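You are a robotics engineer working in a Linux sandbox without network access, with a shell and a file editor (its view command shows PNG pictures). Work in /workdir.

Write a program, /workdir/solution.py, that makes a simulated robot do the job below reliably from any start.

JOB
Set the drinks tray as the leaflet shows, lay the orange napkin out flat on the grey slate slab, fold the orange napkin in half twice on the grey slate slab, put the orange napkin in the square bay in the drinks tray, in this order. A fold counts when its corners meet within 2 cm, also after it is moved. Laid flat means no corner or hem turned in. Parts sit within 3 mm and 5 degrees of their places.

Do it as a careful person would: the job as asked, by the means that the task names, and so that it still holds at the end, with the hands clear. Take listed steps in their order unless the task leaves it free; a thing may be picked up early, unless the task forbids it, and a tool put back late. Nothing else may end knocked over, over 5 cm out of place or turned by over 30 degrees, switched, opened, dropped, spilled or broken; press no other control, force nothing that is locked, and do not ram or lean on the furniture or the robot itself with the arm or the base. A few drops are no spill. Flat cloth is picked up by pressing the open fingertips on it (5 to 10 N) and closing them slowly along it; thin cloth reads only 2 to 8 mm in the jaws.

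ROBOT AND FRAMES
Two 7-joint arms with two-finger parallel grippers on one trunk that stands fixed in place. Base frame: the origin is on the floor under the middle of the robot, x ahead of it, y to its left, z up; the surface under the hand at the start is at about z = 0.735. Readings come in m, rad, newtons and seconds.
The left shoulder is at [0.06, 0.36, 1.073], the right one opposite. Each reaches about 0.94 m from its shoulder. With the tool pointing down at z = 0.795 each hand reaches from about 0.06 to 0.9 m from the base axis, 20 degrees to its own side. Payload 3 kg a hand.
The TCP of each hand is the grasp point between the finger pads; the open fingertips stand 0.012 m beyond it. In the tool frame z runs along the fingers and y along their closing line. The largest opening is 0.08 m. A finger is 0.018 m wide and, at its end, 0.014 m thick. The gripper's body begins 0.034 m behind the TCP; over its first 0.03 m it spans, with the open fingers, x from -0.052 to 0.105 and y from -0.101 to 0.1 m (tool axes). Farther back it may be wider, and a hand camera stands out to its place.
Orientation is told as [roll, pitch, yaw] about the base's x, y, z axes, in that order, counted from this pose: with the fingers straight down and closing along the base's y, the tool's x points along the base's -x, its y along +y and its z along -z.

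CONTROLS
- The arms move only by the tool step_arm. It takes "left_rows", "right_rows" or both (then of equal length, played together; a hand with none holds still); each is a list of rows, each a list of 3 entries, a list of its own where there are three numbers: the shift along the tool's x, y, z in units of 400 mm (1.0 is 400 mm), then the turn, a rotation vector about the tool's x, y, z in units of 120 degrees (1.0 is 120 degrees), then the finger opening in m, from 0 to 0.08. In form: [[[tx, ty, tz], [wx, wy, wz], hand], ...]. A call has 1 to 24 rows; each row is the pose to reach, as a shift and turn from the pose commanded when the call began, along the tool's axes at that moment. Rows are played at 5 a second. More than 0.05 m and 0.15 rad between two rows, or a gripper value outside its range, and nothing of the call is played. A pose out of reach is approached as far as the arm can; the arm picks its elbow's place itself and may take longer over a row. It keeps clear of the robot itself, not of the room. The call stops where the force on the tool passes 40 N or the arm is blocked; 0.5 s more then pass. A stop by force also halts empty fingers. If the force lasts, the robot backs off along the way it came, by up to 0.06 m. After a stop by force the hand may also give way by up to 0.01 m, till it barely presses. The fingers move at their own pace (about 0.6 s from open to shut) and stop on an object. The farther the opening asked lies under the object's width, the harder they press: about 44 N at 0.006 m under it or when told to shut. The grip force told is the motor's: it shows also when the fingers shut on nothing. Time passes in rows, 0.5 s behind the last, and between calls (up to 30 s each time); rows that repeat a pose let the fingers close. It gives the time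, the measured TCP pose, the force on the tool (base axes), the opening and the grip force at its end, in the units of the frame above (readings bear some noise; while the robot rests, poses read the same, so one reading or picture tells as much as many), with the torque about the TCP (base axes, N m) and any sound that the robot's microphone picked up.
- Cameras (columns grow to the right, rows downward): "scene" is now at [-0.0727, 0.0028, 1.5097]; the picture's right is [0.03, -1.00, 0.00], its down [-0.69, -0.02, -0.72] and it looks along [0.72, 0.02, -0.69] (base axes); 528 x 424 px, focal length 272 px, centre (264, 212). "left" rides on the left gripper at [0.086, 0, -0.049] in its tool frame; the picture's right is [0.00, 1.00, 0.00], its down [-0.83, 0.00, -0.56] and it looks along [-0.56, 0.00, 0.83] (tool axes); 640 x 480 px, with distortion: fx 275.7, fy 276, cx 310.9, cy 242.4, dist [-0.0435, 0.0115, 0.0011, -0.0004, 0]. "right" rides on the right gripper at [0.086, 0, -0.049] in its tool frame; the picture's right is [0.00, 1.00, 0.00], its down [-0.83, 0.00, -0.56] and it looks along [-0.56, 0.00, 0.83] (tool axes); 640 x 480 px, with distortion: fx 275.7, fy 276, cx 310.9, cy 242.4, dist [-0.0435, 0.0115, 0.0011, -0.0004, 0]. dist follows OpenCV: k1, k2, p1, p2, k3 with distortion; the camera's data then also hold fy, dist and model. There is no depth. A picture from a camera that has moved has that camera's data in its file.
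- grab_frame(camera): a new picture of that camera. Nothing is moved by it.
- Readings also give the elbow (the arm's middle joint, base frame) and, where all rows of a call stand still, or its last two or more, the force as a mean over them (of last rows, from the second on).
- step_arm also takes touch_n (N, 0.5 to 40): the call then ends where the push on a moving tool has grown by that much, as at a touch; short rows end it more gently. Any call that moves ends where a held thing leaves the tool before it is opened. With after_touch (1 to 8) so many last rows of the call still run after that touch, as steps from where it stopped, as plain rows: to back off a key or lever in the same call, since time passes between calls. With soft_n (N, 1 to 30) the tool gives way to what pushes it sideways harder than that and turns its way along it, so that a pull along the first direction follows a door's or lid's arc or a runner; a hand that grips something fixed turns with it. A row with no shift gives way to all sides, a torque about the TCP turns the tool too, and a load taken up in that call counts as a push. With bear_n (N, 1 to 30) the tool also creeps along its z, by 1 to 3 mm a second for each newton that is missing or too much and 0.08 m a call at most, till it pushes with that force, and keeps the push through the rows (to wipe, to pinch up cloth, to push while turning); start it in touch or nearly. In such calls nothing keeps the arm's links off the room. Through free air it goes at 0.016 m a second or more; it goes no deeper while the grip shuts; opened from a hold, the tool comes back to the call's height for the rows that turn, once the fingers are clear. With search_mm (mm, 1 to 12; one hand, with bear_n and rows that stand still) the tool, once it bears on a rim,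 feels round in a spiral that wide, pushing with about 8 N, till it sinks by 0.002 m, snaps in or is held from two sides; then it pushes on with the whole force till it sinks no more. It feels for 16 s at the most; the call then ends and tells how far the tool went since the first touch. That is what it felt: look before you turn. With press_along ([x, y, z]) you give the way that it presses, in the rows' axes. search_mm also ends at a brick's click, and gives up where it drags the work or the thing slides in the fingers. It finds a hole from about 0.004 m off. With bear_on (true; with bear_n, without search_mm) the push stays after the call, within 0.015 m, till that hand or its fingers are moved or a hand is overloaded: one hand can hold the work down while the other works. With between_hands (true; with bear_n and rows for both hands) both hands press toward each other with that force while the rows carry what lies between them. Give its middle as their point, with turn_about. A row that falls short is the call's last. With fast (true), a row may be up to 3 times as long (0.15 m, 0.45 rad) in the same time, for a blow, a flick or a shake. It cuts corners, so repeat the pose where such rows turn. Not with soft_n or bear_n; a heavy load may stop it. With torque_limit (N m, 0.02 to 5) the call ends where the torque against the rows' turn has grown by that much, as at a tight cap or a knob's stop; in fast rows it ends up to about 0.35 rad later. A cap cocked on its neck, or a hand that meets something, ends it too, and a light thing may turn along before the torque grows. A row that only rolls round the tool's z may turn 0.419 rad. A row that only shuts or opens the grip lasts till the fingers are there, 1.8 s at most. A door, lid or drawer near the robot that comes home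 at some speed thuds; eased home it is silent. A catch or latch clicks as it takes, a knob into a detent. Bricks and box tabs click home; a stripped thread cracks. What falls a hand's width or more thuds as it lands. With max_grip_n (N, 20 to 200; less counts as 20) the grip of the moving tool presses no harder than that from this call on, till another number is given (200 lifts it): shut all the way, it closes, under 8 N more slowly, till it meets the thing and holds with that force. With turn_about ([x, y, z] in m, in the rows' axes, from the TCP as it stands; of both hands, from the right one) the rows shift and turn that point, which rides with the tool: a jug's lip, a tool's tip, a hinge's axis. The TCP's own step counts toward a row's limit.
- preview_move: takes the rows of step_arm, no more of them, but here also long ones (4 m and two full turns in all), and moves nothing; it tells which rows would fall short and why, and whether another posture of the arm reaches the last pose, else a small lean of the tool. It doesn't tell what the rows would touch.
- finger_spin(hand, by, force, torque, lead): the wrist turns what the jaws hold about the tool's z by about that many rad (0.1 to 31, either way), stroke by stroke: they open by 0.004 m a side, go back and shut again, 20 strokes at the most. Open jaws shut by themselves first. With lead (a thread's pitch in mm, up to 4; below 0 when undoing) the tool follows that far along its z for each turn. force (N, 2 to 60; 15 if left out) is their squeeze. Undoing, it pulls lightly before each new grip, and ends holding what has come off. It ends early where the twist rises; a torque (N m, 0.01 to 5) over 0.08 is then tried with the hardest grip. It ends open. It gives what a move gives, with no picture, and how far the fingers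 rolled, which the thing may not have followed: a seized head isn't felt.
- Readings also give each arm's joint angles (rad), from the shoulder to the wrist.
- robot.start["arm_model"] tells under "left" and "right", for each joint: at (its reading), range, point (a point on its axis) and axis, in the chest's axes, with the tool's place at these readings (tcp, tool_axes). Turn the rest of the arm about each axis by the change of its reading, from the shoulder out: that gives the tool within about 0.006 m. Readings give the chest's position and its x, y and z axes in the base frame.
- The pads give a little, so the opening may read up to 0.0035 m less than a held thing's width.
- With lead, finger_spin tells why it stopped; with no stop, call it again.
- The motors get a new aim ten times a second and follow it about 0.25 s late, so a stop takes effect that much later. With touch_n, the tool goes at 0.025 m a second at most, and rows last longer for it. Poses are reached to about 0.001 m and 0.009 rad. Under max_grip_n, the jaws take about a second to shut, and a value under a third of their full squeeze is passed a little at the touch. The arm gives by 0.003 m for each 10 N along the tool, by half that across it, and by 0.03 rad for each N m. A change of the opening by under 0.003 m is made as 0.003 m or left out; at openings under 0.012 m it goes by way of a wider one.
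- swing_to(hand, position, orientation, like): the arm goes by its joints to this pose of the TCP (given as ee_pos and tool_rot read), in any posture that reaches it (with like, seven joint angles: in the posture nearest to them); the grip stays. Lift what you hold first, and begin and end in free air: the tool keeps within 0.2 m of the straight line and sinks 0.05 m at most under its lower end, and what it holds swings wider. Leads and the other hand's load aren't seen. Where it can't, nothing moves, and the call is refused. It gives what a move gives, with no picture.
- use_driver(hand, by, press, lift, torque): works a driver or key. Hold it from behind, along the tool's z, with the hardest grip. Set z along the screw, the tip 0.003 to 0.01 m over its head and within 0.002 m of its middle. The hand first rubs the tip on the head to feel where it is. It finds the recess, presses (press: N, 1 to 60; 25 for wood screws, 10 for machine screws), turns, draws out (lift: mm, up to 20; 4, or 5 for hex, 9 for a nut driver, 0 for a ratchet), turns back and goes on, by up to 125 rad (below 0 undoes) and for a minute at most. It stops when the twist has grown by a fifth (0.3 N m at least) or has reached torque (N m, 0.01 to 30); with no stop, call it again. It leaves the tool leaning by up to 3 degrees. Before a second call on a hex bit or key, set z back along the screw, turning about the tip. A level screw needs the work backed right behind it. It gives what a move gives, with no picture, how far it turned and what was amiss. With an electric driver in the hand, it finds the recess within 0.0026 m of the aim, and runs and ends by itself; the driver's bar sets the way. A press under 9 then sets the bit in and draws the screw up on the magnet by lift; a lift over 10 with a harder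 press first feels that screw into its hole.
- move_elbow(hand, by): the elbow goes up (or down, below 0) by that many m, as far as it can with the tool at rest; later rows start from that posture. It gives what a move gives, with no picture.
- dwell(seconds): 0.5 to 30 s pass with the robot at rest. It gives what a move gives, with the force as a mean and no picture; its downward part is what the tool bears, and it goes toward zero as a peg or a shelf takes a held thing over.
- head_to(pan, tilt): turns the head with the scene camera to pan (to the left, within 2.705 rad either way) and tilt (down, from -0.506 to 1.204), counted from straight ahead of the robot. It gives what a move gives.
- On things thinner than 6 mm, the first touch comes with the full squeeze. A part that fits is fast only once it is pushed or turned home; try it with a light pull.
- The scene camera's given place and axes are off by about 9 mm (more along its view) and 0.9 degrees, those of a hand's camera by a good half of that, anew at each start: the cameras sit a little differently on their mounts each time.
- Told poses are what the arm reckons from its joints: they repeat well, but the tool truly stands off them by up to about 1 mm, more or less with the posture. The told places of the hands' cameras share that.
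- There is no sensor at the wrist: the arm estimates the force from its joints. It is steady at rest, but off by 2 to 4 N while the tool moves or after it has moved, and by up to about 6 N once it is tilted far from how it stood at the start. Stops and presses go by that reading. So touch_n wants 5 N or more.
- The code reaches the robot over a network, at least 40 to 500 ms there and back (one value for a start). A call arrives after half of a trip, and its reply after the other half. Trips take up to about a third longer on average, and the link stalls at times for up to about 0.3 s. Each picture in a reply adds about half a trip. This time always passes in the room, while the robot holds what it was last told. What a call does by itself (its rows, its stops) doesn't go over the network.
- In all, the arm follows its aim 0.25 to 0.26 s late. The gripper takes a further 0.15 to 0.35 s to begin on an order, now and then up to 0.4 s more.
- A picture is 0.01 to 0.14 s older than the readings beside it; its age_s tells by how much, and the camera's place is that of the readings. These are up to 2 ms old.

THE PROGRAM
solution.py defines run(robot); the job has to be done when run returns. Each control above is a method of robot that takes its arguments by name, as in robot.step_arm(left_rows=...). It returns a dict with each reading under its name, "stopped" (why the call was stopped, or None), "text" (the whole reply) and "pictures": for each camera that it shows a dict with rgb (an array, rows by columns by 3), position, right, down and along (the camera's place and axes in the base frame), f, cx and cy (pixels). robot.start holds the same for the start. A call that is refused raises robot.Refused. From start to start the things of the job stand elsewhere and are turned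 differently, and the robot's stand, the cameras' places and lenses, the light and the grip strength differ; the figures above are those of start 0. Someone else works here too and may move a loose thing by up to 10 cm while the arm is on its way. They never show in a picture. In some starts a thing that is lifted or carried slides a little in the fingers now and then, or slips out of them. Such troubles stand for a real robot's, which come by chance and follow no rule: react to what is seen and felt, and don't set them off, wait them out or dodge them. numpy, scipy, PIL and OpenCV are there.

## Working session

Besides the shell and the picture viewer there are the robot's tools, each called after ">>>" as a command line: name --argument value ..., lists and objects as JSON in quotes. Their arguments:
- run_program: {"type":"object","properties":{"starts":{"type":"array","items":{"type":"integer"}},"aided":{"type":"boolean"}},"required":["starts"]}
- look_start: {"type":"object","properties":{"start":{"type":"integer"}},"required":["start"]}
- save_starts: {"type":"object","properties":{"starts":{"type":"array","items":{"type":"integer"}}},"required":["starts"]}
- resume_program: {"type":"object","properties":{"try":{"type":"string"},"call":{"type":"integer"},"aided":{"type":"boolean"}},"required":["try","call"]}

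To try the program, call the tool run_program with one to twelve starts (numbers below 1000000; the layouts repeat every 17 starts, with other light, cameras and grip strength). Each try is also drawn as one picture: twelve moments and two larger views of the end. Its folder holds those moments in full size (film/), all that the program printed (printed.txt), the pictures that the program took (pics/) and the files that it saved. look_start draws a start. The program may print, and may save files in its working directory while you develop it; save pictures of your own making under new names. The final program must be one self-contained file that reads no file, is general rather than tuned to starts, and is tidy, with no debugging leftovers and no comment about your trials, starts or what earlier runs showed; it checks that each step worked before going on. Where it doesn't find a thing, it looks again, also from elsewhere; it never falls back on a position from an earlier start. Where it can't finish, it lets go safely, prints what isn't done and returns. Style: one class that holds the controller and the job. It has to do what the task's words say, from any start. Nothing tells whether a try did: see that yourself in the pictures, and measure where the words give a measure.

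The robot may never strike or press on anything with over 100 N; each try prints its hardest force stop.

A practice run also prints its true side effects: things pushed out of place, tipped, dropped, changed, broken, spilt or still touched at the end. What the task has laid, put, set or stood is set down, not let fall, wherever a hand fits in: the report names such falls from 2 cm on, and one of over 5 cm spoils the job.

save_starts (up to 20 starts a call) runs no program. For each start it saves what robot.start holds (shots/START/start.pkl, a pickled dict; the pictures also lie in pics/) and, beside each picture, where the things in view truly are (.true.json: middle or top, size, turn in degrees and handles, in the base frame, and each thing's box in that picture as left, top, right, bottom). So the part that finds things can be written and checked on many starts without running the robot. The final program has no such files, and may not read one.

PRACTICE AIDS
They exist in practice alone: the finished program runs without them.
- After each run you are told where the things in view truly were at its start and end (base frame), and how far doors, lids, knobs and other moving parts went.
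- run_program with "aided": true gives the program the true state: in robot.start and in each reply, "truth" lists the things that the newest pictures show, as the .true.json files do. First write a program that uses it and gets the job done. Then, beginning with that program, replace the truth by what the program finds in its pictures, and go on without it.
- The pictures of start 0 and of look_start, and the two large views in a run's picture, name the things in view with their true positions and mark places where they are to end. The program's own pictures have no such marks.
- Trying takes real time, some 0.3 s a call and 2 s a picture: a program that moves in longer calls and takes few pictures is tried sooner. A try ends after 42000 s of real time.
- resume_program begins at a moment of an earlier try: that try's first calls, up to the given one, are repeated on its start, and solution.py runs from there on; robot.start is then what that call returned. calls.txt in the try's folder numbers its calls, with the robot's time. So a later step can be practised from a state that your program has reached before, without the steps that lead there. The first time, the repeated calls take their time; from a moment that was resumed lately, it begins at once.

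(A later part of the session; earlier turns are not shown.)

```bash
cd /workdir; cat dev/p6_tray.py
```

```text
    # ----------------------------------------------------------- taking stock

    def tour(self, hand):
        """Pictures of the tray and the table round it from this hand's side."""
        self.make_room_for(hand)
        views = []
        for x, y, z, yaw, pitch in TOURS[hand] if self.mount[hand].any() else CLOSE_LOOKS[hand] + TOURS[hand]:
            self.travel(hand, (x, self.tray[1] + y, z + 0.08 * bool(self.held[hand])), attitude(yaw, pitch), None if self.held[hand] else 0.08)
            views.append(self.look(hand))
        return views

    def locate_tray(self, views):
        """Find the tray in one hand's pictures and, the first time, the mount of that hand's camera from it."""
        hand = views[0].camera
        mount = self.mount[hand]
        calibrate = None if mount.any() else hand
        rough = self.spot_tray(views, None if calibrate else self.tray)
        flipped = np.append(self.on_tray(2 * BAY_MIDDLE, rough), rough[2] + np.pi)
        fits = []
        for guess in (self.tray, rough, flipped) if calibrate else (self.tray, rough):
            self.tray, self.mount[hand] = guess, mount
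            self.follow_tray()
            fits.append((np.median(self.fit_tray(views, (18, 10, 5), calibrate)), self.tray, self.mount[hand]))
        _, self.tray, self.mount[hand] = max(fits, key=lambda fit: fit[0])
        for view in views:
            self.mask_fingers(view)
        found = np.median(self.fit_tray(views, (3, 2), calibrate)) > 0.5
        self.follow_tray()
        if not found:
            self.mount[hand] = mount
        elif calibrate:
            self.balance_colours(views)
        return found

    def find_tray(self, hand):
        """The pictures of a tour that shows the tray; the head looks for it anew if a tour does not."""
        for _ in range(3):
            views = self.tour(hand)
            if self.locate_tray(views):
                return views[-len(TOURS[hand]):]
            self.park(hand)
            self.tray = self.spot_tray([self.look("scene")])
            self.follow_tray()
        raise Unfinished("the tray is not found")

    def survey(self):
        """Find the tray, the leaflet, the parts that sit in their places and the loose ones."""
        self.parts = [part for part in self.parts if part.seat is not None]
        views = self.find_tray("left") + self.find_tray("right")
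        self.find_leaflet(views)
        self.find_heap(views)
        seated = [goal for goal in self.goals() if self.sits_well(views, goal)]
        self.parts = [goal for goal in self.goals() if any(top.seat == goal.seat and top.foot[2] >= goal.foot[2] for top in seated)]
        for kind in COUNTS:
            if self.missing(kind):
                self.parts += self.detect(views, kind, self.missing(kind))
        for kind in BLOBS:
            for point in self.blobs(views, kind, self.missing(kind) + 2) if self.missing(kind) else ():
                part = self.fit_tumbled(self.inspect(point), kind, point)
                least = 0.33 if np.any(length((self.heap - point)[:, :2]) < 0.02) else 0.15
                new = all(length(self.middle(part) - self.middle(other)) > 0.02 for other in self.of_kind(kind))
                if new and part.quality > 0.5 and part.quality * part.vote > least:
                    self.parts.append(part)
                if not self.missing(kind):
                    break

    def missing(self, kind):
        return COUNTS[kind] - len(self.of_kind(kind))

    def of_kind(self, kind):
        return [part for part in self.parts if part.kind == kind]

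    def follow_tray(self):
        for part in self.parts:
            if part.seat is not None:
                part.foot[:2] = self.on_tray(part.seat)

    # ---------------------------------------------------------- choosing grips

    @staticmethod
    def grip_poses(part, pitches, yaws):
        """The tool's poses for grips on the part with these angles to its axis."""
        pitches, yaws = (angles.ravel() for angles in np.meshgrid(pitches, yaws, indexing="ij"))
        slant = np.minimum(np.abs(pitches), 1.3)
        heights = GRIPS[part.kind][0] + 0.012 * np.cos(slant) + 0.009 * np.sin(slant)
        axes = rotation(swing(UP, part.axis)) @ Rotation.from_euler("yz", np.c_[pitches, yaws]).as_matrix() @ FINGERS_DOWN
        short = 0.004 * ramp(slant, 0.4, 0.7)
        return part.foot + (heights - short * np.cos(slant))[:, None] * part.axis - short[:, None] * axes[..., 2], axes

    def grip_costs(self, hand, part, spread):
        """For each pitch and yaw, how cramped and awkward a grip on the part is."""
        positions, axes = self.grip_poses(part, PITCHES, YAWS)
        opening = GRIPS[part.kind][1] + spread
        lean, twist = self.lean_and_twist(hand, positions, axes)
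        twist = np.abs(twist - self.easy_yaw(hand, positions))
        spare = np.minimum(self.spare_reach(hand, positions, axes), self.spare_reach(hand, positions + 0.06 * UP, axes))
        tips = positions[:, 2] - np.abs(axes[:, 2]) @ [0.009, opening / 2 + 0.014, 0.012]
        possible = (spare > 0.003) & (spare < 0.5) & (twist < 2.7) & (length(lean) < 1.3)
        possible &= (tips > self.surface_points(part)[:, 2].min() + 0.001) & (SIDE[hand] * positions[:, 1] > -0.24)
        costs = np.full(len(positions), np.inf)
        if possible.any():
            room = self.clearance(hand, positions[possible], axes[possible], opening, self.obstacles(part))
            grazing_view = ramp((axes @ GAZE)[:, 2], -0.8, -0.45)
            awkward = 0.8 * length(lean) ** 2 + 0.5 * grazing_view + 0.4 * ramp(spare, 0.02, 0.0) + 0.3 * ramp(twist, 2.3, 2.7) + 0.02 * twist
            costs[possible] = 8 * np.exp(-room / 0.005) + awkward[possible]
        return costs.reshape(len(PITCHES), len(YAWS))

    def plan_move(self, part, goal, known):
        """The cheapest hand, pitch and yaws to take the part and put it at the goal."""
        plans = []
        for hand in HANDS:
            for end in (part, goal):
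                if (hand, id(end)) not in known:
                    known[hand, id(end)] = self.grip_costs(hand, end, 0.016 if end.seat is None else 0.008)
            wheeling = 0.2 * np.abs(np.sin(PITCHES))[:, None, None] * wrap(YAWS[:, None] - YAWS) ** 2 * (part.axis @ goal.axis > 0.99)
            total = known[hand, id(part)][:, :, None] + known[hand, id(goal)][:, None, :] + wheeling
            pitch, take, put = np.unravel_index(total.argmin(), total.shape)
            plans.append(SimpleNamespace(cost=1.0 + total.min(), hand=hand, part=part, goal=goal, pitch=PITCHES[pitch], take=YAWS[take], put=YAWS[put]))
        return min(plans, key=lambda plan: plan.cost)

    def halfway_spots(self, part, margin):
        """Free places in front of the tray and in its bay where the part can be put down, the roomiest first."""
        places = self.grid((0.55, self.tray[1] - 0.2), (0.82, 0.14), 0.01).reshape(-1, 2)
        inside = self.in_tray(places)
        in_bay = np.all(np.abs(inside - BAY_MIDDLE) < BAY_HALF - margin, axis=1)
        others = np.concatenate([self.heap] + [self.surface_points(other) for other in self.parts if other is not part])[:, :2]
        room = length(places[:, None] - others).min(axis=1)
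        score = np.where((room > margin) & (in_bay | (np.abs(inside[:, 1]) > TRAY_HALF[1] + margin)), np.minimum(room, margin + 0.03), -1.0)
        score -= 0.05 * length(places - [0.6, 0.0])
        spots = []
        while score.max() > 0 and len(spots) < 3:
            best = score.argmax()
            spots.append(at(places[best], TRAY_FLOOR if in_bay[best] else TABLE))
            score[length(places - places[best]) < 0.08] = -1.0
        return spots

    def plan_step(self, candidates, goal):
        """The move to the goal or, where new grips on the way are easier, the first move of that way."""
        known = {}
        direct = min((self.plan_move(part, goal, known) for part in candidates), key=lambda plan: (plan.cost, -plan.part.axis[2]))
        part, ways = direct.part, [(direct.cost, direct)]
        if direct.cost > 3.5:
            radius, height = PROFILES[part.kind].max(axis=0)
            standing = [self.part(part.kind, spot) for spot in self.halfway_spots(part, 0.04)]
            lying = [self.part(part.kind, spot + radius * UP - axis * height / 2, axis)
                     for spot in (self.halfway_spots(part, max(0.04, height / 2 + 0.01)) if part.axis[2] < 0.8 else ())
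                     for axis in at(heading(YAWS[::6]), 0.0)]
            everything, self.parts = self.parts, [other for other in self.parts if other is not part]
            onward = [(0.0, goal)]
            for stops in (standing, lying):
                may_roll = [stop.axis[2] < 0.5 and stop.foot[2] < TRAY_FLOOR + radius - 0.001 for stop in stops]
                onward += [(2 * risk + min(rest + self.plan_move(stop, then, known).cost for rest, then in onward), stop)
                           for risk, stop in zip(may_roll, stops)]
            ways = [(rest + plan.cost, plan) for rest, stop in onward for plan in [self.plan_move(part, stop, known)]]
            self.parts = everything
        cost, plan = min(ways, key=lambda way: way[0])
        plan.total = cost
        return plan

    # --------------------------------------------------------- setting the tray

    def carried(self, hand, pose=None):
        """The held part as it is in the room when the tool has this pose."""
        position, axes = pose or self.pose(hand)
        held = self.held[hand]
        return self.part(held.kind, position + axes @ held.foot, axes @ held.axis)

    def note_held(self, hand, part):
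        position, axes = self.pose(hand)
        self.held[hand] = self.part(part.kind, (part.foot - position) @ axes, part.axis @ axes)

    def see_again(self, hand, part, span):
        """Correct a loose part's place from a new picture; False if it is not there."""
        upright = part.axis[2] > 0.95
        freedoms = SLIDING if upright else np.vstack([SLIDING, self.pivoting(part, self.middle(part), UP)])
        hidden = PROFILES["ring"][-1, 1] if part.kind == "stopper" and upright else 0.0
        seen = self.fit_part([self.look(hand)], part, span, freedoms, hidden)
        if seen.quality > 0.45:
            part.foot, part.axis = seen.foot, seen.axis
        return seen.quality > 0.45

    def take(self, plan):
        """Grip the part; False if it is not there."""
        hand, part, width = plan.hand, plan.part, GRIPS[plan.part.kind][1]

        def grip():
            return [pose[0] for pose in self.grip_poses(part, plan.pitch, plan.take)]

        self.make_room_for(hand)
        above = self.surface_points(part)[:, 2].max() + 0.03
        if self.travel(hand, at(grip()[0], above), grip()[1], width + 0.016) or not self.see_again(hand, part, 0.007):
            return False
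        self.move(hand, at(grip()[0], above), grip()[1])
        self.move(hand, *grip(), step=0.005, touch_n=7)
        if self.pose(hand)[0][2] > grip()[0][2] + 0.004 or not self.see_again(hand, part, 0.004):
            return False
        self.move(hand, *grip())
        self.fingers(hand, [width + 0.008, width + 0.002, width - 0.004, 0.0])
        if abs(self.width(hand) - width) > 0.007:
            self.fingers(hand, [width + 0.016])
            return False
        self.parts = [other for other in self.parts if other is not part]
        self.see_again(hand, part, 0.003)
        self.note_held(hand, part)
        return True

    def holds(self, hand):
        return self.width(hand) > GRIPS[self.held[hand].kind][1] / 2

    def bring(self, hand, position, axes):
        """Travel with the held part; False if it is lost on the way or the hand does not get there."""
        for _ in range(3):
            if self.travel(hand, position, axes):
                self.fingers(hand, [0.0] * 2)
            if not self.holds(hand) or length(self.pose(hand)[0] - position) < 0.015:
                return self.holds(hand)
        return False

    def check_held(self, view, hidden=0.0):
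        """Follow the held part if it has clearly slid or turned between the pads."""
        part, (position, axes) = self.carried(view.camera), view.tool
        freedoms = np.vstack([axes.T[::2] @ FLOATING, self.pivoting(part, position, axes[:, 1])])
        still = self.fit_part([view], part, 0.0005, axes.T[1:2] @ FLOATING, hidden)
        moved = max((self.fit_part([view], part, span, freedoms, hidden) for span in (0.003, 0.007, 0.012)), key=lambda fit: fit.quality)
        if moved.quality > max(0.55, still.quality + 0.2):
            self.note_held(view.camera, moved)

    def pose_for(self, hand, goal, axes):
        """The tool's pose near these axes that brings the held part to the goal."""
        held = self.held[hand]
        axes = rotation(swing(axes @ held.axis, goal.axis)) @ axes
        return goal.foot - axes @ held.foot, axes

    def aim_at_seat(self, view, goal):
        """Correct the goal from a picture taken over it; False if the tray is not where it was."""
        self.paint_part(view, view.free, self.carried(view.camera), 0, 0.003)
        before = self.tray
        if self.fit_tray([view], (6, 3, 2))[0] < 0.4:
            self.tray = before
            return False
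        self.follow_tray()
        goal.foot[:2] = self.on_tray(goal.seat)
        return True

    def put(self, plan):
        """Set the held part down at the plan's goal; False if it is lost or does not go in."""
        hand, goal = plan.hand, plan.goal
        depth = CLOSES[goal.kind][1] if goal.kind in CLOSES else TRAY_TOP - TRAY_FLOOR
        axes = self.grip_poses(goal, plan.pitch, plan.put)[1][0]
        for reach in (4, 6, 9):
            position, axes = self.pose_for(hand, goal, axes)
            if not self.bring(hand, position + (depth + 0.02) * UP, axes):
                return False
            view = self.look(hand)
            self.check_held(view)
            if goal.seat is not None and not self.aim_at_seat(view, goal):
                self.find_tray(hand)
                goal.foot[:2] = self.on_tray(goal.seat)
                if not self.bring(hand, self.pose_for(hand, goal, axes)[0] + (depth + 0.02) * UP, axes):
                    return False
            position, axes = self.pose_for(hand, goal, axes)
            self.move(hand, position + (depth + 0.005) * UP, axes, step=0.01)
            self.move(hand, position + (depth + 0.003) * UP, axes)
            self.move(hand, position - 0.006 * UP, axes, step=0.003, touch_n=6)
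            if self.holds(hand) and goal.seat is not None and self.pose(hand)[0][2] > position[2] + 0.0015:
                self.fingers(hand, [0.0] * 3, bear_n=8, search_mm=reach, press_along=(-UP @ axes).tolist())
                self.check_held(self.look(hand), depth)
            if not self.holds(hand):
                return False
            if self.middle(self.carried(hand))[2] < self.middle(goal)[2] + min(0.005, depth / 2):
                self.let_go(hand, goal)
                return True
        return False

    def let_go(self, hand, part):
        self.fingers(hand, [GRIPS[part.kind][1] + 0.008] * 2)
        self.held[hand] = None
        self.parts.append(part)
        self.move(hand, self.pose(hand)[0] + 0.04 * UP, step=0.02)

    def sits_well(self, views, part):
        depth = CLOSES[part.kind][1] if part.kind in CLOSES else TRAY_TOP - TRAY_FLOOR
        views = [view for view in views if self.in_sight(view, self.project(view, self.middle(part)[None]), self.unhidden(view, part))[0]]
        if not views or self.colour_vote(views, part) < 0.25:
            return False
        fits = [self.fit_part([view], part, 0.003, SLIDING, depth + 0.001) for view in views]
        return np.median([fit.quality for fit in fits]) > 0.55 and length(np.median([fit.foot for fit in fits], axis=0) - part.foot) < 0.0036

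    def confirm(self, plan):
        """See that a part just let go sits in its place, pressing a closure home if it stands proud."""
        hand, part = plan.hand, plan.goal
        if self.sits_well([self.look(hand)], part):
            return True
        if part.kind in CLOSES:
            axes = self.pose(hand)[1]
            top = part.foot + PROFILES[part.kind][-1, 1] * UP - 0.012 * axes[:, 2]
            self.move(hand, top + 0.025 * UP, axes, 0.0)
            self.move(hand, top - 0.01 * UP, step=0.003, touch_n=15)
            self.move(hand, top + 0.03 * UP, step=0.02)
        views = self.inspect(self.middle(part), 2)
        self.fit_tray(views)
        self.follow_tray()
        if not self.sits_well(views, part):
            part.seat = None
        return part.seat is not None

    def goals(self):
        """The parts as the leaflet shows them, in its order."""
        goals = []
        for closure, (base, depth) in CLOSES.items():
            for kind, rise in ((base, 0.0), (closure, PROFILES[base][-1, 1] - depth)):
                goals.append(self.part(kind, at(self.on_tray(SEATS[base][0]), TRAY_FLOOR + rise), seat=SEATS[base][0]))
        far_first = sorted(SEATS["glass"], key=lambda seat: seat[0] / 2 - self.on_tray(seat)[0])
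        return goals + [self.part("glass", at(self.on_tray(seat), TRAY_FLOOR), seat=seat) for seat in far_first]

    def open_goals(self):
        return [goal for goal in self.goals() if all(part.seat != goal.seat for part in self.of_kind(goal.kind))]

    def seat_part(self, goal):
        """Bring a part to its seat; False if it is not found, is lost or does not sit well."""
        for _ in range(5):
            goal.foot[:2] = self.on_tray(goal.seat)
            candidates = [part for part in self.of_kind(goal.kind) if part.seat is None]
            for part in candidates:
                if length(part.foot - goal.foot) < 0.003 and part.axis[2] > 0.995:
                    part.foot, part.axis, part.seat = goal.foot, UP, goal.seat
                    return True
            plan = self.plan_step(candidates, goal) if candidates else None
            if not plan or (plan.cost > 4.5 and self.draw_clear(plan.part)):
                return False
            if plan.total > 60:
                raise Unfinished(f"the hands cannot get at the {goal.kind}")
            if not self.take(plan):
                return False
            if not self.put(plan):
                self.put_back(plan)
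                return False
            if plan.goal is goal:
                return self.confirm(plan)
        return False

    def draw_clear(self, part):
        """Slide a fallen part away from what it has rolled against, with the fingertips astride its top; False if that is not done."""
        body, middle, radius = self.surface_points(part), self.middle(part), PROFILES[part.kind][:, 0].max()
        others = self.obstacles(part)
        others = others[length(others[:, None] - body).min(axis=1) < 0.022]
        if part.axis[2] > 0.8 or not len(others) or body[:, 2].min() > TRAY_FLOOR + 0.005:
            return False
        spots = middle[:2] + [[0.0], [0.035]] * unit(middle[:2] - others[:, :2].mean(axis=0))
        for hand, yaw in itertools.product(sorted(HANDS, key=lambda hand: -SIDE[hand] * middle[1]), (0.0, np.pi)):
            route = [self.footing(hand, spot, [bearing(part.axis) + yaw], radius, np.ptp(body[:, 2])) for spot in spots]
            if all(axes is not None for axes in route):
                self.make_room_for(hand)
                self.travel(hand, at(middle, body[:, 2].max() + 0.03), route[0], radius)
                self.move(hand, middle, step=0.004, touch_n=6)
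                self.move(hand, at(spots[1], self.pose(hand)[0][2]), step=0.004, bear_n=4, press_along=(-UP @ route[0]).tolist())
                self.move(hand, self.pose(hand)[0] + 0.04 * UP, step=0.005)
                return True
        return False

    def put_back(self, plan):
        """Return a part that would not go in to where it was taken from."""
        plan.goal, plan.put = plan.part, plan.take
        if self.holds(plan.hand) and not self.put(plan) and self.holds(plan.hand):
            raise Unfinished(f"the {plan.part.kind} cannot be set down")
        self.held[plan.hand] = None

    def set_tray(self):
        """Fill the seats, taking stock anew after anything unforeseen and at the end."""
        self.tray = self.spot_tray([self.view_of("scene", self.robot.start["pictures"]["scene"])])
        self.survey()
        for _ in range(10):
            for goal in self.open_goals():
                if not self.seat_part(goal):
                    break
            self.survey()
            if not self.open_goals():
                return
        raise Unfinished("the tray lacks its " + ", ".join(goal.kind for goal in self.open_goals()))
```

```bash
cd /workdir; cat dev/p7_clothvision.py; sed -n 1,200p dev/p8_cloth.py
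```

```text
    # -------------------------------------------------------- seeing the napkin

    def find_slab(self, view):
        """The slab's low and high corner: the grey patch, with the napkin on it, left of the tray."""
        places = self.grid((0.45, self.tray[1]), (1.0, self.tray[1] + 0.7), 0.002)
        colours, seen = self.plan_view(view, at(places, TABLE))
        red, yellow, light = self.tones(view, colours)
        grey = seen & (red > -0.25) & (red + yellow < 0.08) & (light < -0.2)
        grey = self.largest(ndimage.binary_opening(grey, np.ones((5, 5))))
        self.slab = np.array([[places[grey][:, k][order].item() for k, order in enumerate(ends)]
                              for ends in np.argsort(places[grey], axis=0)[[40, -40]]])
        border = self.grid(self.slab[0] + (-0.012, 0.03), (self.slab[0, 0] + 0.012, self.slab[1, 1] - 0.03), 0.0005)
        slope = ndimage.gaussian_filter(self.plan_view(view, at(border, TABLE))[0], (1.5, 4, 0), order=(1, 0, 0))
        self.slab[0, 0] = np.median(border[length(slope).argmax(axis=0), 0, 0])
        tray_end = self.on_tray(TRAY_HALF * np.array([(1, 1), (1, -1), (-1, 1), (-1, -1)]))[:, 1].max()
        self.stage = np.array([self.slab[:, 0].mean(), (max(tray_end + 0.02, self.slab[0, 1]) + self.slab[1, 1]) / 2])
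        beside = self.grid((self.slab[0, 0], self.slab[1, 1] + 0.028), self.slab[1] + (0.05, 0.2), 0.015).reshape(-1, 2)
        self.heap = np.concatenate([at(beside, TABLE + 0.01), at(beside, TABLE + 0.03), at(beside + (0, 0.07), TABLE + 0.05)])

    @property
    def edge(self):
        """How far ahead the table begins."""
        return self.slab[0, 0] - TABLE_MARGIN

    @staticmethod
    def largest(mask):
        labels, count = ndimage.label(mask)
        return labels == 1 + np.bincount(labels.ravel(), minlength=2)[1:].argmax()

    def in_bay(self, points, margin=0.0):
        return np.all(np.abs(self.in_tray(points) - BAY_MIDDLE) < BAY_HALF - margin, axis=-1)

    def see_napkin(self, view, height=TABLE + 0.002, area=None):
        """The napkin's outline, anticlockwise in steps of 2 mm."""
        low, high = self.slab + [[0.003 - TABLE_MARGIN, -0.14], [0.06, 0.1]] if area is None else area
        places = self.grid(low, high, 0.001)
        colours, seen = self.plan_view(view, at(places, height))
        red, yellow, light = self.tones(view, colours)
        plain = np.all((places > self.slab[0] + 0.005) & (places < self.slab[1] - 0.005), axis=-1)
        plain &= np.any(np.abs(self.in_tray(places)) > TRAY_HALF + [0.03, 0.015], axis=-1)
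        shining = plain & (red > 0.08) & (light > -0.1)
        plain |= self.in_bay(places, 0.005)
        orange = shining | np.where(plain, red > 0.25, ((red > 0.56) | (red > yellow + 0.24)) & (light > -0.55))
        mask = ndimage.binary_fill_holes(self.largest(ndimage.binary_opening(orange & seen, np.ones((3, 3)))))
        if mask.sum() < 3000:
            return None
        contour = max(cv2.findContours(mask.T.astype(np.uint8), cv2.RETR_EXTERNAL, cv2.CHAIN_APPROX_NONE)[0], key=len)[::-1, 0]
        contour = low + 0.001 * ndimage.gaussian_filter1d(contour.astype(float), 1.5, axis=0, mode="wrap")
        run = np.append(0.0, np.cumsum(length(np.diff(contour, axis=0))))
        outline = np.column_stack([np.interp(np.arange(0, run[-1], 0.002), run, values) for values in contour.T])
        napkin = SimpleNamespace(outline=outline, share=1e-6 * mask.sum() / NAPKIN ** 2, centre=places[mask].mean(axis=0),
                                 corners=self.outline_corners(outline), points=self.quadrilateral(outline))
        napkin.sides = np.roll(napkin.points, -1, axis=0) - napkin.points
        napkin.whole = np.array([self.is_whole(outline, self.corner_near(napkin, point)) for point in napkin.points])
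        return napkin

    @staticmethod
    def straight_run(points):
        """Direction and length of the straight stretch with which a piece of outline begins."""
        for count in range(8, len(points)):
            way = unit(points[count] - points[2])
            if np.abs((points[2:count] - points[2]) @ across(way)).max() > 0.0015 + 0.00004 * count:
                break
        return unit(points[min(count - 1, 20)] - points[2]), 0.002 * (count - 1)

    def corner_at(self, outline, index):
        """A point of the outline with the two edges that leave it."""
        around = np.roll(outline, -index, axis=0)
        ways, runs = zip(self.straight_run(around), self.straight_run(np.roll(around[::-1], 1, axis=0)))
        return SimpleNamespace(index=index, point=around[0], ways=np.array(ways), runs=np.array(runs))

    def outline_corners(self, outline):
        """The outline's sharp points."""
        turn = wrap(bearing(np.roll(outline, -10, axis=0) - outline) - bearing(outline - np.roll(outline, 10, axis=0)))
        corners = []
        for index in np.flatnonzero((turn == ndimage.maximum_filter1d(turn, 15, mode="wrap")) & (turn > 0.7)):
            piece = outline.take(index + np.arange(-10, 11), axis=0, mode="wrap")
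            corners.append(self.corner_at(outline, index + np.argmax(piece[5:-5] @ across(piece[0] - piece[-1])) - 5))
        return corners

    def corner_near(self, napkin, point, reach=0.015):
        return min((c for c in napkin.corners if length(c.point - point) < reach), key=lambda c: length(c.point - point), default=None)

    @staticmethod
    def quadrilateral(outline):
        """The four points of an outline that enclose the most, anticlockwise from the near right one."""
        diagonals = heading(np.radians(cv2.minAreaRect(outline.astype(np.float32))[2] + np.arange(45, 360, 90)))
        points = outline[np.argmax(outline @ diagonals.T, axis=0)]
        for k in list(range(4)) * 2:
            points[k] = outline[np.argmax(outline @ across(points[k - 1] - points[k - 3]))]
        return np.roll(points, -points.sum(axis=1).argmin(), axis=0)

    @staticmethod
    def is_whole(outline, corner):
        """Whether two straight hems run right up to this point and meet there squarely."""
        if corner is None:
            return False
        around = np.roll(outline, -corner.index, axis=0)
        starts, ways = around[[9, -9]], unit(around[[24, -24]] - around[[9, -9]])
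        return abs(ways[0] @ ways[1]) < 0.26 and np.abs(np.sum((corner.point - starts) * across(ways), axis=1)).max() < 0.008

    @staticmethod
    def stagger(napkin, k):
        """How far apart the outermost tips of the layers lie at a corner of the folded napkin."""
        near = napkin.outline[length(napkin.outline - napkin.points[k]) < 0.05]
        ways = unit([napkin.sides[k - 1] - napkin.sides[k - 3], napkin.sides[k - 2] - napkin.sides[k]])
        return length(np.subtract(*near[np.argmax(near @ (ways + 0.35 * ways[::-1]).T, axis=0)]))

    def hanging_share(self):
        """How much of the napkin's face the head sees hanging between the hands."""
        view, (x, right, top), left = self.look("scene"), self.pose("right")[0], self.pose("left")[0][1]
        places = np.insert(self.grid((right - 0.05, top - 0.3), (left + 0.05, top), 0.004), 0, x, axis=-1)
        return self.largest(self.tones(view, self.plan_view(view, places)[0])[0] > 0.56).sum() * (0.004 / NAPKIN) ** 2

    @staticmethod
    def depth_in(napkin, point):
        return cv2.pointPolygonTest(napkin.outline.astype(np.float32), point.tolist(), True)
    # ------------------------------------------------------ handling the napkin

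    def reaching(self, hand, position, yaw):
        """The pose at this place that leans away from the shoulder no more than the reach calls for."""
        about = np.cross(unit(at(position - self.shoulder[hand], 0.0)), UP)
        axes = rotation(np.arange(0, 1.1, 0.01)[:, None] * about) @ attitude(yaw)
        return position, axes[np.argmax(np.minimum(self.spare_reach(hand, position, axes), 0.008))]

    def on_cloth(self, spot):
        return at(spot, ON_CLOTH + (TRAY_FLOOR - TABLE) * self.in_bay(spot))

    def footing(self, hand, spot, yaws, opening=0.044, height=0.0):
        """Tool axes that set both fingertips on this spot with room round the hand, or None."""
        yaws = [yaw for yaw in yaws if abs(wrap(yaw - self.easy_yaw(hand, at(spot, TABLE)))) < 2.7]
        if not yaws or (not height and spot[0] < self.edge + 0.005):
            return None
        axes = Rotation.from_euler("yz", list(itertools.product(LEANS, yaws))).as_matrix() @ FINGERS_DOWN
        positions = np.tile(self.on_cloth(spot) + height * UP, (len(axes), 1))
        fits = np.minimum(self.spare_reach(hand, positions + 0.02 * UP, axes), self.clearance(hand, positions, axes, opening, self.obstacles())) > 0.007
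        return axes[fits.argmax()] if fits.any() else None

    def either_way(self, hand, spot, yaw):
        easy = self.easy_yaw(hand, at(spot, TABLE))
        return sorted((yaw, yaw + np.pi), key=lambda angle: abs(wrap(angle - easy)))

    def check_arrival(self, hand, position):
        if length(self.pose(hand)[0] - position) > 0.012:
            raise Mishap(f"the {hand} hand did not get to its place")

    @staticmethod
    def check_room(hand, axes):
        if axes is None:
            raise Mishap(f"the {hand} hand has no room at the napkin")

    def hover(self, hand, spot, axes, opening=0.044, height=0.08):
        self.check_room(hand, axes)
        self.travel(hand, at(spot, TABLE + height), axes, opening)
        self.check_arrival(hand, at(spot, TABLE + height))

    def touch_down(self, hand, spot, axes):
        self.move(hand, self.on_cloth(spot) + 0.016 * UP, axes, step=0.012)
        self.move(hand, self.on_cloth(spot) - 0.0135 * UP, axes, step=0.005, touch_n=6)
        self.check_arrival(hand, self.on_cloth(spot))

    def pinch(self, hand, spot, axes):
        """Press the open fingertips on the cloth and close them slowly along it."""
        self.check_room(hand, axes)
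        self.touch_down(hand, spot, axes)
        for _ in range(3):
            openings = [min(self.width(hand), 0.08), *np.arange(min(self.width(hand), 0.08), 0.004, -0.005), 0.0, 0.0]
            if not self.fingers(hand, openings, bear_n=7, press_along=(-UP @ axes).tolist(), max_grip_n=20):
                break
        self.fingers(hand, [0.0])
        self.pinching.add(hand)
        self.check_pinches()

    def check_pinches(self):
        for hand in self.pinching:
            if self.width(hand) < THINNEST:
                raise Mishap(f"the napkin is not in the {hand} hand")

    def carry(self, routes, step=0.02):
        """Take the napkin through stops of (spot, height over the table, yaw), as many for each hand, easing in and out."""
        stops = {hand: np.array([(*self.pose(hand)[0], self.yaw_of(hand))] + [(*spot, TABLE + height, yaw) for spot, height, yaw in route])
                 for hand, route in routes.items()}
        run = np.append(0.0, np.cumsum(np.max([length(np.diff(stop, axis=0) * (1, 1, 1, 0.2)) for stop in stops.values()], axis=0)))
        count = np.arange(1, int(run[-1] / step) + 5)
        speeds = np.minimum(np.minimum(count, count[::-1]), 4)
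        rows = {hand: np.column_stack([np.interp(run[-1] * np.cumsum(speeds) / speeds.sum(), run, values) for values in stop.T])
                for hand, stop in stops.items()}
        self.together({hand: [self.reaching(hand, row[:3], row[3]) for row in rows[hand]] for hand in rows})
        self.check_pinches()
        for hand, stop in stops.items():
            self.check_arrival(hand, stop[-1, :3])

    def lay(self, ends, way, drop, run_up, step=0.02):
        """Bring the hanging napkin in on a gentle slope, so that its lower end trails, and lay it down up to the given stops."""
        routes = {hand: [(spot - (drop + run_up) * way, drop + 0.03, yaw), (spot - (drop - 0.025) * way, drop - 0.025, yaw), (spot, height, yaw)]
                  for hand, (spot, height, yaw) in ends.items()}
        self.carry({hand: route[:1] for hand, route in routes.items()})
        self.carry({hand: route[1:] for hand, route in routes.items()}, step)

    def yaw_of(self, hand):
        return self.lean_and_twist(hand, *self.pose(hand))[1]

    def release(self, hands):
        self.play({hand: [(self.pose(hand)[0] + lift * UP, self.pose(hand)[1], 0.04) for lift in (0, 0, 0, 0, 0.01, 0.025, 0.04, 0.06)]
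                   for hand in hands})
        self.pinching -= set(hands)

    def put_down(self):
        """Lower whatever the hands still have of the napkin over the slab, and let go of it."""
        self.pinching = {hand for hand in self.pinching if self.width(hand) >= THINNEST}
        if "left" in self.pinching and self.pose("left")[0][2] > TABLE + 0.16:
            self.pinching.discard("right")
        for hand in [hand for hand in HANDS if hand not in self.pinching]:
            self.release([hand])
            if hand == "right" or self.pinching:
                self.park(hand)
        if self.pinching:
            spots = {hand: np.maximum(self.pose(hand)[0][:2], (self.edge + 0.06, -np.inf)) for hand in self.pinching}
            height = max(TABLE + 0.04, *(self.pose(hand)[0][2] for hand in spots))
            if len(spots) == 1 and height > TABLE + 0.06 and all(spot[1] > self.slab[0, 1] - 0.05 or spot[0] < self.edge + 0.11 for spot in spots.values()):
                spots = {hand: self.stage if hand == "left" else self.right_place() for hand in spots}
            self.together({hand: [self.reaching(hand, at(spot, z), self.yaw_of(hand)) for z in (height, TABLE + 0.035)]
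                           for hand, spot in spots.items()}, step=0.02)
            self.release(spots)

    def drag(self, start, end, yaw, turn=0.0, opening=0.07):
        """Press the left fingertips on the napkin, and slide and turn it."""
        easy = self.easy_yaw("left", at(start, TABLE))
        yaw = easy - turn / 2 + wrap(yaw - easy + turn / 2, np.pi)
        shares = np.linspace(0, 1, 2 + int(abs(turn) / 0.8))
        spots = start + shares[:, None] * (end - start)
        for first in self.either_way("left", start, yaw) if abs(turn) < 0.8 else [yaw]:
            route = [self.footing("left", spot, [first + share * turn], opening) for spot, share in zip(spots, shares)]
            if all(axes is not None for axes in route):
                break
        else:
            raise Mishap("the left hand has no room to slide the napkin")
        self.hover("left", start, route[0], opening)
        self.touch_down("left", start, route[0])
        self.through("left", list(zip(at(spots, self.pose("left")[0][2]), route)), step=0.008, bear_n=4, press_along=(-UP @ route[0]).tolist())
        self.move("left", self.pose("left")[0] + 0.05 * UP, step=0.015)

    def view_from_above(self, spot):
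        self.make_room_for("left")
        axes = attitude(0.0, 0.39)
        self.travel("left", *self.within_reach("left", at(spot, TABLE + 0.33) - axes @ EYE, axes), 0.08)
        return self.look("left")

    def survey_napkin(self):
        for shift in ((-0.03, 0.0), (-0.06, -0.12), (-0.06, 0.1)):
            napkin = self.see_napkin(self.view_from_above(self.stage + shift))
            if napkin:
                return napkin
        raise Mishap("the napkin is not on the slab")

    def find_napkin(self):
        """The napkin on the slab, brought back there if it lies in the bay or before the tray."""
        with contextlib.suppress(Mishap):
            return self.survey_napkin()
        front = np.array([self.edge + 0.08, self.tray[1]])
        for middle in (self.on_tray(BAY_MIDDLE), front + (0, 0.1), front - (0, 0.12)):
            hand = "left" if middle[1] > -0.05 else "right"
            napkin = self.see_round(hand, middle)
            grips = [(spot, self.footing(hand, spot, YAWS[::6], 0.06))
                     for spot in (napkin.centre, *(napkin.centre + napkin.points) / 2)] if napkin else []
            for spot, axes in [grip for grip in grips if grip[1] is not None][:1]:
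                self.hover(hand, spot, axes, 0.06)
                self.pinch(hand, spot, axes)
                self.carry({hand: [(stop, 0.38, self.yaw_of(hand)) for stop in (spot, (front[0], spot[1]), self.right_place())]})
                self.put_down()
                return self.survey_napkin()
        raise Unfinished("the napkin is nowhere within reach")

    def see_round(self, hand, middle):
        """What there is of the napkin round a place in the bay or beside the slab."""
        self.make_room_for(hand)
        axes = attitude(0.0, 0.2)
        self.travel(hand, *self.within_reach(hand, at(middle - (0.06, 0.0), TABLE + 0.26) - axes @ EYE, axes), 0.08)
        area = np.maximum(middle - 0.15, (self.edge + 0.004, -np.inf)), middle + 0.15
        return self.see_napkin(self.look(hand), self.on_cloth(middle)[2] - 0.008, area)

    def corner_below(self, hand, point, reach):
        """The napkin's corner at this point, as the hand hovering over it sees it now."""
        napkin = self.see_napkin(self.look(hand))
        if not napkin or length(napkin.outline - point).min() > reach:
            raise Mishap("the napkin no longer lies where it was seen")
        return self.corner_near(napkin, point, reach) or self.corner_at(napkin.outline, length(napkin.outline - point).argmin())

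    # ----------------------------------------------------- spreading the napkin

    def right_place(self):
        """Where the right hand holds the napkin's near right corner."""
        return np.array([self.slab[0, 0] + 0.08, self.stage[1] - 0.125])

    def corner_grip(self, hand, point, side, inset=0.0):
        """Where and how to take a corner so that a hem, at best that towards the other hand, stands uncreased between the pads."""
        top = -SIDE[hand] * across(side)
        for (along, inward), turn in itertools.product(((top, side), (side, top)), (0.0, 0.3, -0.3)):
            spot = point + INSET * along + inset * inward
            axes = self.footing(hand, spot, [bearing(along) + turn])
            if axes is not None:
                break
        return spot, axes

    def pinch_corner(self, hand, point, side, reach=0.03):
        for inset in (0.003, 0.006, 0.012):
            self.hover(hand, *self.corner_grip(hand, point, side))
            point = self.corner_below(hand, point, reach).point
            with contextlib.suppress(Mishap):
                return self.pinch(hand, *self.corner_grip(hand, point, side, inset))
            self.release([hand])
            self.check_pinches()
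        raise Mishap(f"the {hand} hand does not get hold of the napkin's corner")

    def hem_grips(self, napkin, inset):
        """Grips some way along the edges that leave the corners, the best first."""
        grips = []
```

```bash
cd /workdir; sed -n 201,400p dev/p8_cloth.py
```

```text
        for corner, k in itertools.product(napkin.corners, (0, 1)):
            run = np.clip(corner.runs[k] - 0.025, 0.025, 0.065)
            index = corner.index + (1 - 2 * k) * int(run / 0.002)
            before, point, after = napkin.outline.take([index - 6, index, index + 6], axis=0, mode="wrap")
            spot = point + inset * across(unit(after - before))
            axes = self.footing("left", spot, self.either_way("left", spot, bearing(after - before)))
            merit = (min(corner.runs[k], 0.13) + min(corner.runs[1 - k], 0.05)) * (1 + self.is_whole(napkin.outline, corner))
            if axes is not None:
                grips.append((merit, spot, axes))
        return [grip[1:] for grip in sorted(grips, key=lambda grip: -grip[0])]

    def outermost(self, napkin, measure):
        """The corner that lies farthest out by this measure, be it a blunt one."""
        if not napkin:
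            raise Mishap("the napkin is not where it was laid")
        reach = measure(napkin.outline)
        reach[[corner.index % len(reach) for corner in napkin.corners]] += 0.025
        return self.corner_at(napkin.outline, reach.argmax())

    def trail(self):
        """Let the napkin hang from the left hand and lay it down so that its lowest corner lies before the right hand."""
        goal = bend = self.right_place() - (0.035, 0.03)
        for _ in range(4):
            end = bend + (0.05, 0.27)
            self.make_room_for("left")
            self.carry({"left": [((self.pose("left")[0][:2] + self.stage) / 2, 0.3, self.yaw_of("left")), (bend + (0.02, 0.1), 0.39, 0.0),
                                 (bend - (0, 0.25), 0.37, 0.0)]}, 0.035)
            self.carry({"left": [(bend, 0.24, 0.0), (end, 0.05, -0.4)]})
            self.travel("right", at(goal - (0, 0.03), TABLE + 0.19), attitude(ABREAST["right"]), 0.08)
            tip = self.outermost(self.see_napkin(self.look("right")), lambda points: length(points - end))
            if length(tip.point - end) < 0.22:
                self.release(["left"])
                self.make_room_for("left")
                self.pinch_corner("left", tip.point, tip.ways[1])
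            elif self.corner_grip("right", tip.point, tip.ways[0])[1] is None:
                bend = goal + np.clip(bend - tip.point, -0.03, (0.03, 0.0))
            else:
                return tip
        raise Mishap("no corner of the napkin came within the right hand's reach")

    def hang(self, spot, angle, most, yaws):
        """Lift the napkin with both hands, the right one over the spot, and part them till it is taut."""
        spots = {hand: self.pose(hand)[0][:2] for hand in HANDS}
        span = min(length(spots["left"] - spots["right"]), most)
        ends = {"left": spot + span * heading(angle), "right": spot}
        self.carry({hand: [(spots[hand], 0.14, self.yaw_of(hand)), (ends[hand], 0.29, yaws[hand])] for hand in HANDS})
        self.move("left", at(spot + (most + 0.002) * heading(angle), TABLE + 0.29), step=0.004, touch_n=6)
        self.check_pinches()
        return length(self.pose("left")[0] - self.pose("right")[0]) - 0.004

    def leave_to_right_hand(self):
        """Let go with the left hand and look with it at the napkin, which the right one still holds."""
        self.release(["left"])
        axes = attitude(ABREAST["left"], 0.39)
        self.travel("left", at(self.stage + (-0.07, 0.12), TABLE + 0.3) - axes @ EYE, axes, 0.08)
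        return self.see_napkin(self.look("left"))

    def first_grip(self, napkin, choice, top_only, folded):
        """Spot, axes and opening for picking the napkin up; a narrow pinch takes only the top layer."""
        inset, opening = (0.024, 0.032) if top_only or folded else (0.017, 0.044)
        grips = self.hem_grips(napkin, inset)[:5] or [(napkin.centre, self.footing("left", napkin.centre, YAWS[::6]))]
        if folded:
            side = unit(napkin.sides[1])
            spot = napkin.points[2] - 0.06 * side + (inset + 0.004) * across(side)
            grips = [(spot, self.footing("left", spot, self.either_way("left", spot, bearing(side))))]
        return *grips[choice % len(grips)], opening

    def take_next_corner(self):
        """Lay the napkin down aslant and take the corner that trails with the left hand; tells whether that is next to the right hand's."""
        place, yaws = self.right_place(), {"left": self.yaw_of("left"), "right": ABREAST["right"]}
        span = self.hang(place + (-0.07, 0.04), 1.0, 0.34, yaws)
        slant = min(np.clip(np.arccos(min(NAPKIN / (span + 0.035), 1.0)), 0.4, 0.75) + 0.2,
                    np.arcsin(min((self.slab[1, 1] - 0.065 - place[1]) / span, 1.0)))
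        self.lay({"left": (place + span * heading(slant), 0.03, yaws["left"]), "right": (place, 0.035, yaws["right"])},
                 heading(slant + 0.15 - np.pi / 2), 0.19, 0.06)
        corner = self.outermost(self.leave_to_right_hand(), lambda points: points @ heading(slant + 1.75) - (length(points - place) < 0.14))
        apart = place - corner.point
        if length(apart) < 0.175:
            self.release(["right"])
            self.make_room_for("left")
        else:
            self.carry({"right": [(corner.point + max(length(apart), 0.2) * unit(apart), 0.03, bearing(-apart))]})
        self.pinch_corner("left", corner.point, corner.ways[1], 0.05)
        return 0.175 <= length(apart) < 0.31

    def open_out(self, spot, axes, opening):
        """Pick the napkin up here, and go from corner to corner till two neighbouring ones are in the hands."""
        self.hover("left", spot, axes, opening)
        self.pinch("left", spot, axes)
        for _ in range(4):
            if "right" not in self.pinching:
                tip = self.trail()
                self.pinch_corner("right", tip.point, tip.ways[0])
            if self.take_next_corner():
                return
        raise Mishap("no two neighbouring corners of the napkin came to light")

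    def take_near_corners(self, napkin):
        along = unit(napkin.sides[3])
        self.hover("left", napkin.points[3] - 0.1 * along, attitude(ABREAST["left"]), height=0.16)
        self.pinch_corner("right", napkin.points[0], across(along))
        self.pinch_corner("left", napkin.points[3], across(along), 0.04)

    def lay_out(self):
        """Hang the napkin from two corners and lay it down, if it hangs open with those over the table's edge, where they uncurl."""
        span = self.hang(self.stage - (0.06, 0.117), np.pi / 2, NAPKIN - 0.022, ABREAST)
        hangs_open = any(self.hanging_share() > 0.56 for _ in range(4))
        shoulder = self.shoulder["right"]
        middle = self.stage[1] - 0.025 * ramp(self.stage[1] - shoulder[1], 0.7, 0.745)
        lanes = {hand: middle + SIDE[hand] * span / 2 for hand in HANDS}
        far = shoulder[0] + np.sqrt(0.925 ** 2 - (lanes["right"] - shoulder[1]) ** 2)
        near, height, drop = (np.clip(far - 0.3, self.edge - 0.055, self.edge - 0.045), 0.012, 0.255) if hangs_open else (self.edge + 0.06, 0.035, 0.21)
        self.lay({hand: (np.array([near, lanes[hand]]), height, ABREAST[hand]) for hand in HANDS}, HEMS[3], drop, min(far - near - drop, 0.1))
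        napkin = self.leave_to_right_hand()
        if hangs_open and (not napkin or napkin.share < 0.42):
            self.carry({"right": [(self.pose("right")[0][:2], 0.38, ABREAST["right"])]})
            raise Mishap("too little of the napkin lies on the table to let go of it")
        self.release(["right"])

    def draw_hem(self, napkin, k, goal):
        """Slide the napkin by one hem till that lies square with its middle at the goal."""
        side = unit(napkin.sides[k])
        starts = np.linspace(napkin.points[k] + napkin.sides[k] / 2 + 0.035 * across(side), napkin.centre, 8)
        start = max(starts, key=lambda point: min(0.012, *(self.depth_in(napkin, point + off * side) for off in (-0.04, 0.04))))
        turn = np.clip(wrap(bearing(across(HEMS[k])) - bearing(side)), -0.5, 0.5)
        self.drag(start, goal - 0.035 * HEMS[k] + start - starts[0], bearing(across(side)), turn)

    def stroke(self, spot, way, stops, opening):
        """Pass the left fingertips over the cloth through stops of (distance from the spot along this way, height)."""
        axes = self.footing("left", spot + stops[-1][0] * way, self.either_way("left", spot, bearing(way)), opening)
        if axes is not None:
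            self.make_room_for("left")
            self.hover("left", spot + stops[0][0] * way, axes, opening, 0.06)
            lowest = TABLE + np.abs(axes[2, [2, 0]]) @ FINGER[0][:2]
            self.through("left", [(at(spot + ahead * way, lowest + up), axes) for ahead, up in stops], step=0.008)

    def wipe_corners(self, napkin):
        """Stroke outwards over the corners that do not show whole, and press them flat."""
        frame = cv2.boxPoints(cv2.minAreaRect(napkin.outline.astype(np.float32))).astype(float)
        for point in napkin.points[~napkin.whole]:
            corner = frame[length(frame - point).argmin()]
            stops = (-0.09, 0.016), (-0.08, 0.005), (-0.02, 0.004), *[(-0.011, 0.001)] * 5, (-0.005, 0.04)
            self.stroke(corner, unit(corner - frame.mean(axis=0)), stops, 0.004)

    def lies_flat(self, napkin):
        on_slab = np.all((napkin.points > self.slab[0]) & (napkin.points < self.slab[1]))
        shortfall = NAPKIN - length(napkin.sides).min() + 0.008 * np.sum(~napkin.whole)
        return on_slab and napkin.share > 0.985 and shortfall < 0.012

    def spread_napkin(self, folded):
        """Open the napkin, lay it down and draw it smooth, as often as it takes to see it lie flat."""
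        goals = (self.stage[0] - 0.015, self.folding_lane(NAPKIN)) + NAPKIN / 2 * HEMS
        drawn = wiped = smoothed = laid = opened = failed = 0
        for _ in range(self.ROUNDS):
            try:
                napkin = self.find_napkin()
                if self.lies_flat(napkin) and (wiped or napkin.whole.all()):
                    return napkin
                near_hem = napkin.whole[[0, 3]].all() and abs(length(napkin.sides[3]) - NAPKIN + 0.005) < 0.02
                if napkin.outline[:, 0].min() < self.edge + (0.035 if napkin.share > 0.85 else 0.008) and napkin.share > 0.35 and not drawn:
                    drawn += 1
                    self.draw_hem(napkin, 1, goals[1])
                elif not napkin.whole.all() and napkin.share > 0.88 and not wiped:
                    wiped += 1
                    self.wipe_corners(napkin)
                elif napkin.whole.all() and napkin.share > 0.7 + 0.07 * smoothed and smoothed < 4:
                    smoothed += 1
                    k = np.sum((goals - napkin.points - napkin.sides / 2) * HEMS, axis=1).argmax()
                    self.draw_hem(napkin, k, goals[k] + 0.008 * HEMS[k])
                elif (near_hem and (opened or not folded) or napkin.share > 0.92) and laid < 2:
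                    laid += 1
                    if self.corner_grip("right", napkin.points[0] + (0.01, 0), across(unit(napkin.sides[3])))[1] is None:
                        self.draw_hem(napkin, 3, goals[3] + 0.02 * HEMS[3])
                        continue
                    drawn = wiped = smoothed = 0
                    self.take_near_corners(napkin)
                    self.lay_out()
                else:
                    drawn = wiped = smoothed = laid = 0
                    grip = self.first_grip(napkin, opened * (napkin.share > 0.7) + failed // 2, failed % 2, folded and not opened)
                    opened += 1
                    self.open_out(*grip)
                    self.lay_out()
                failed = 0
            except Mishap as mishap:
                self.note(mishap)
                failed += 1
                self.put_down()
        raise Unfinished("the napkin does not lie flat")
```

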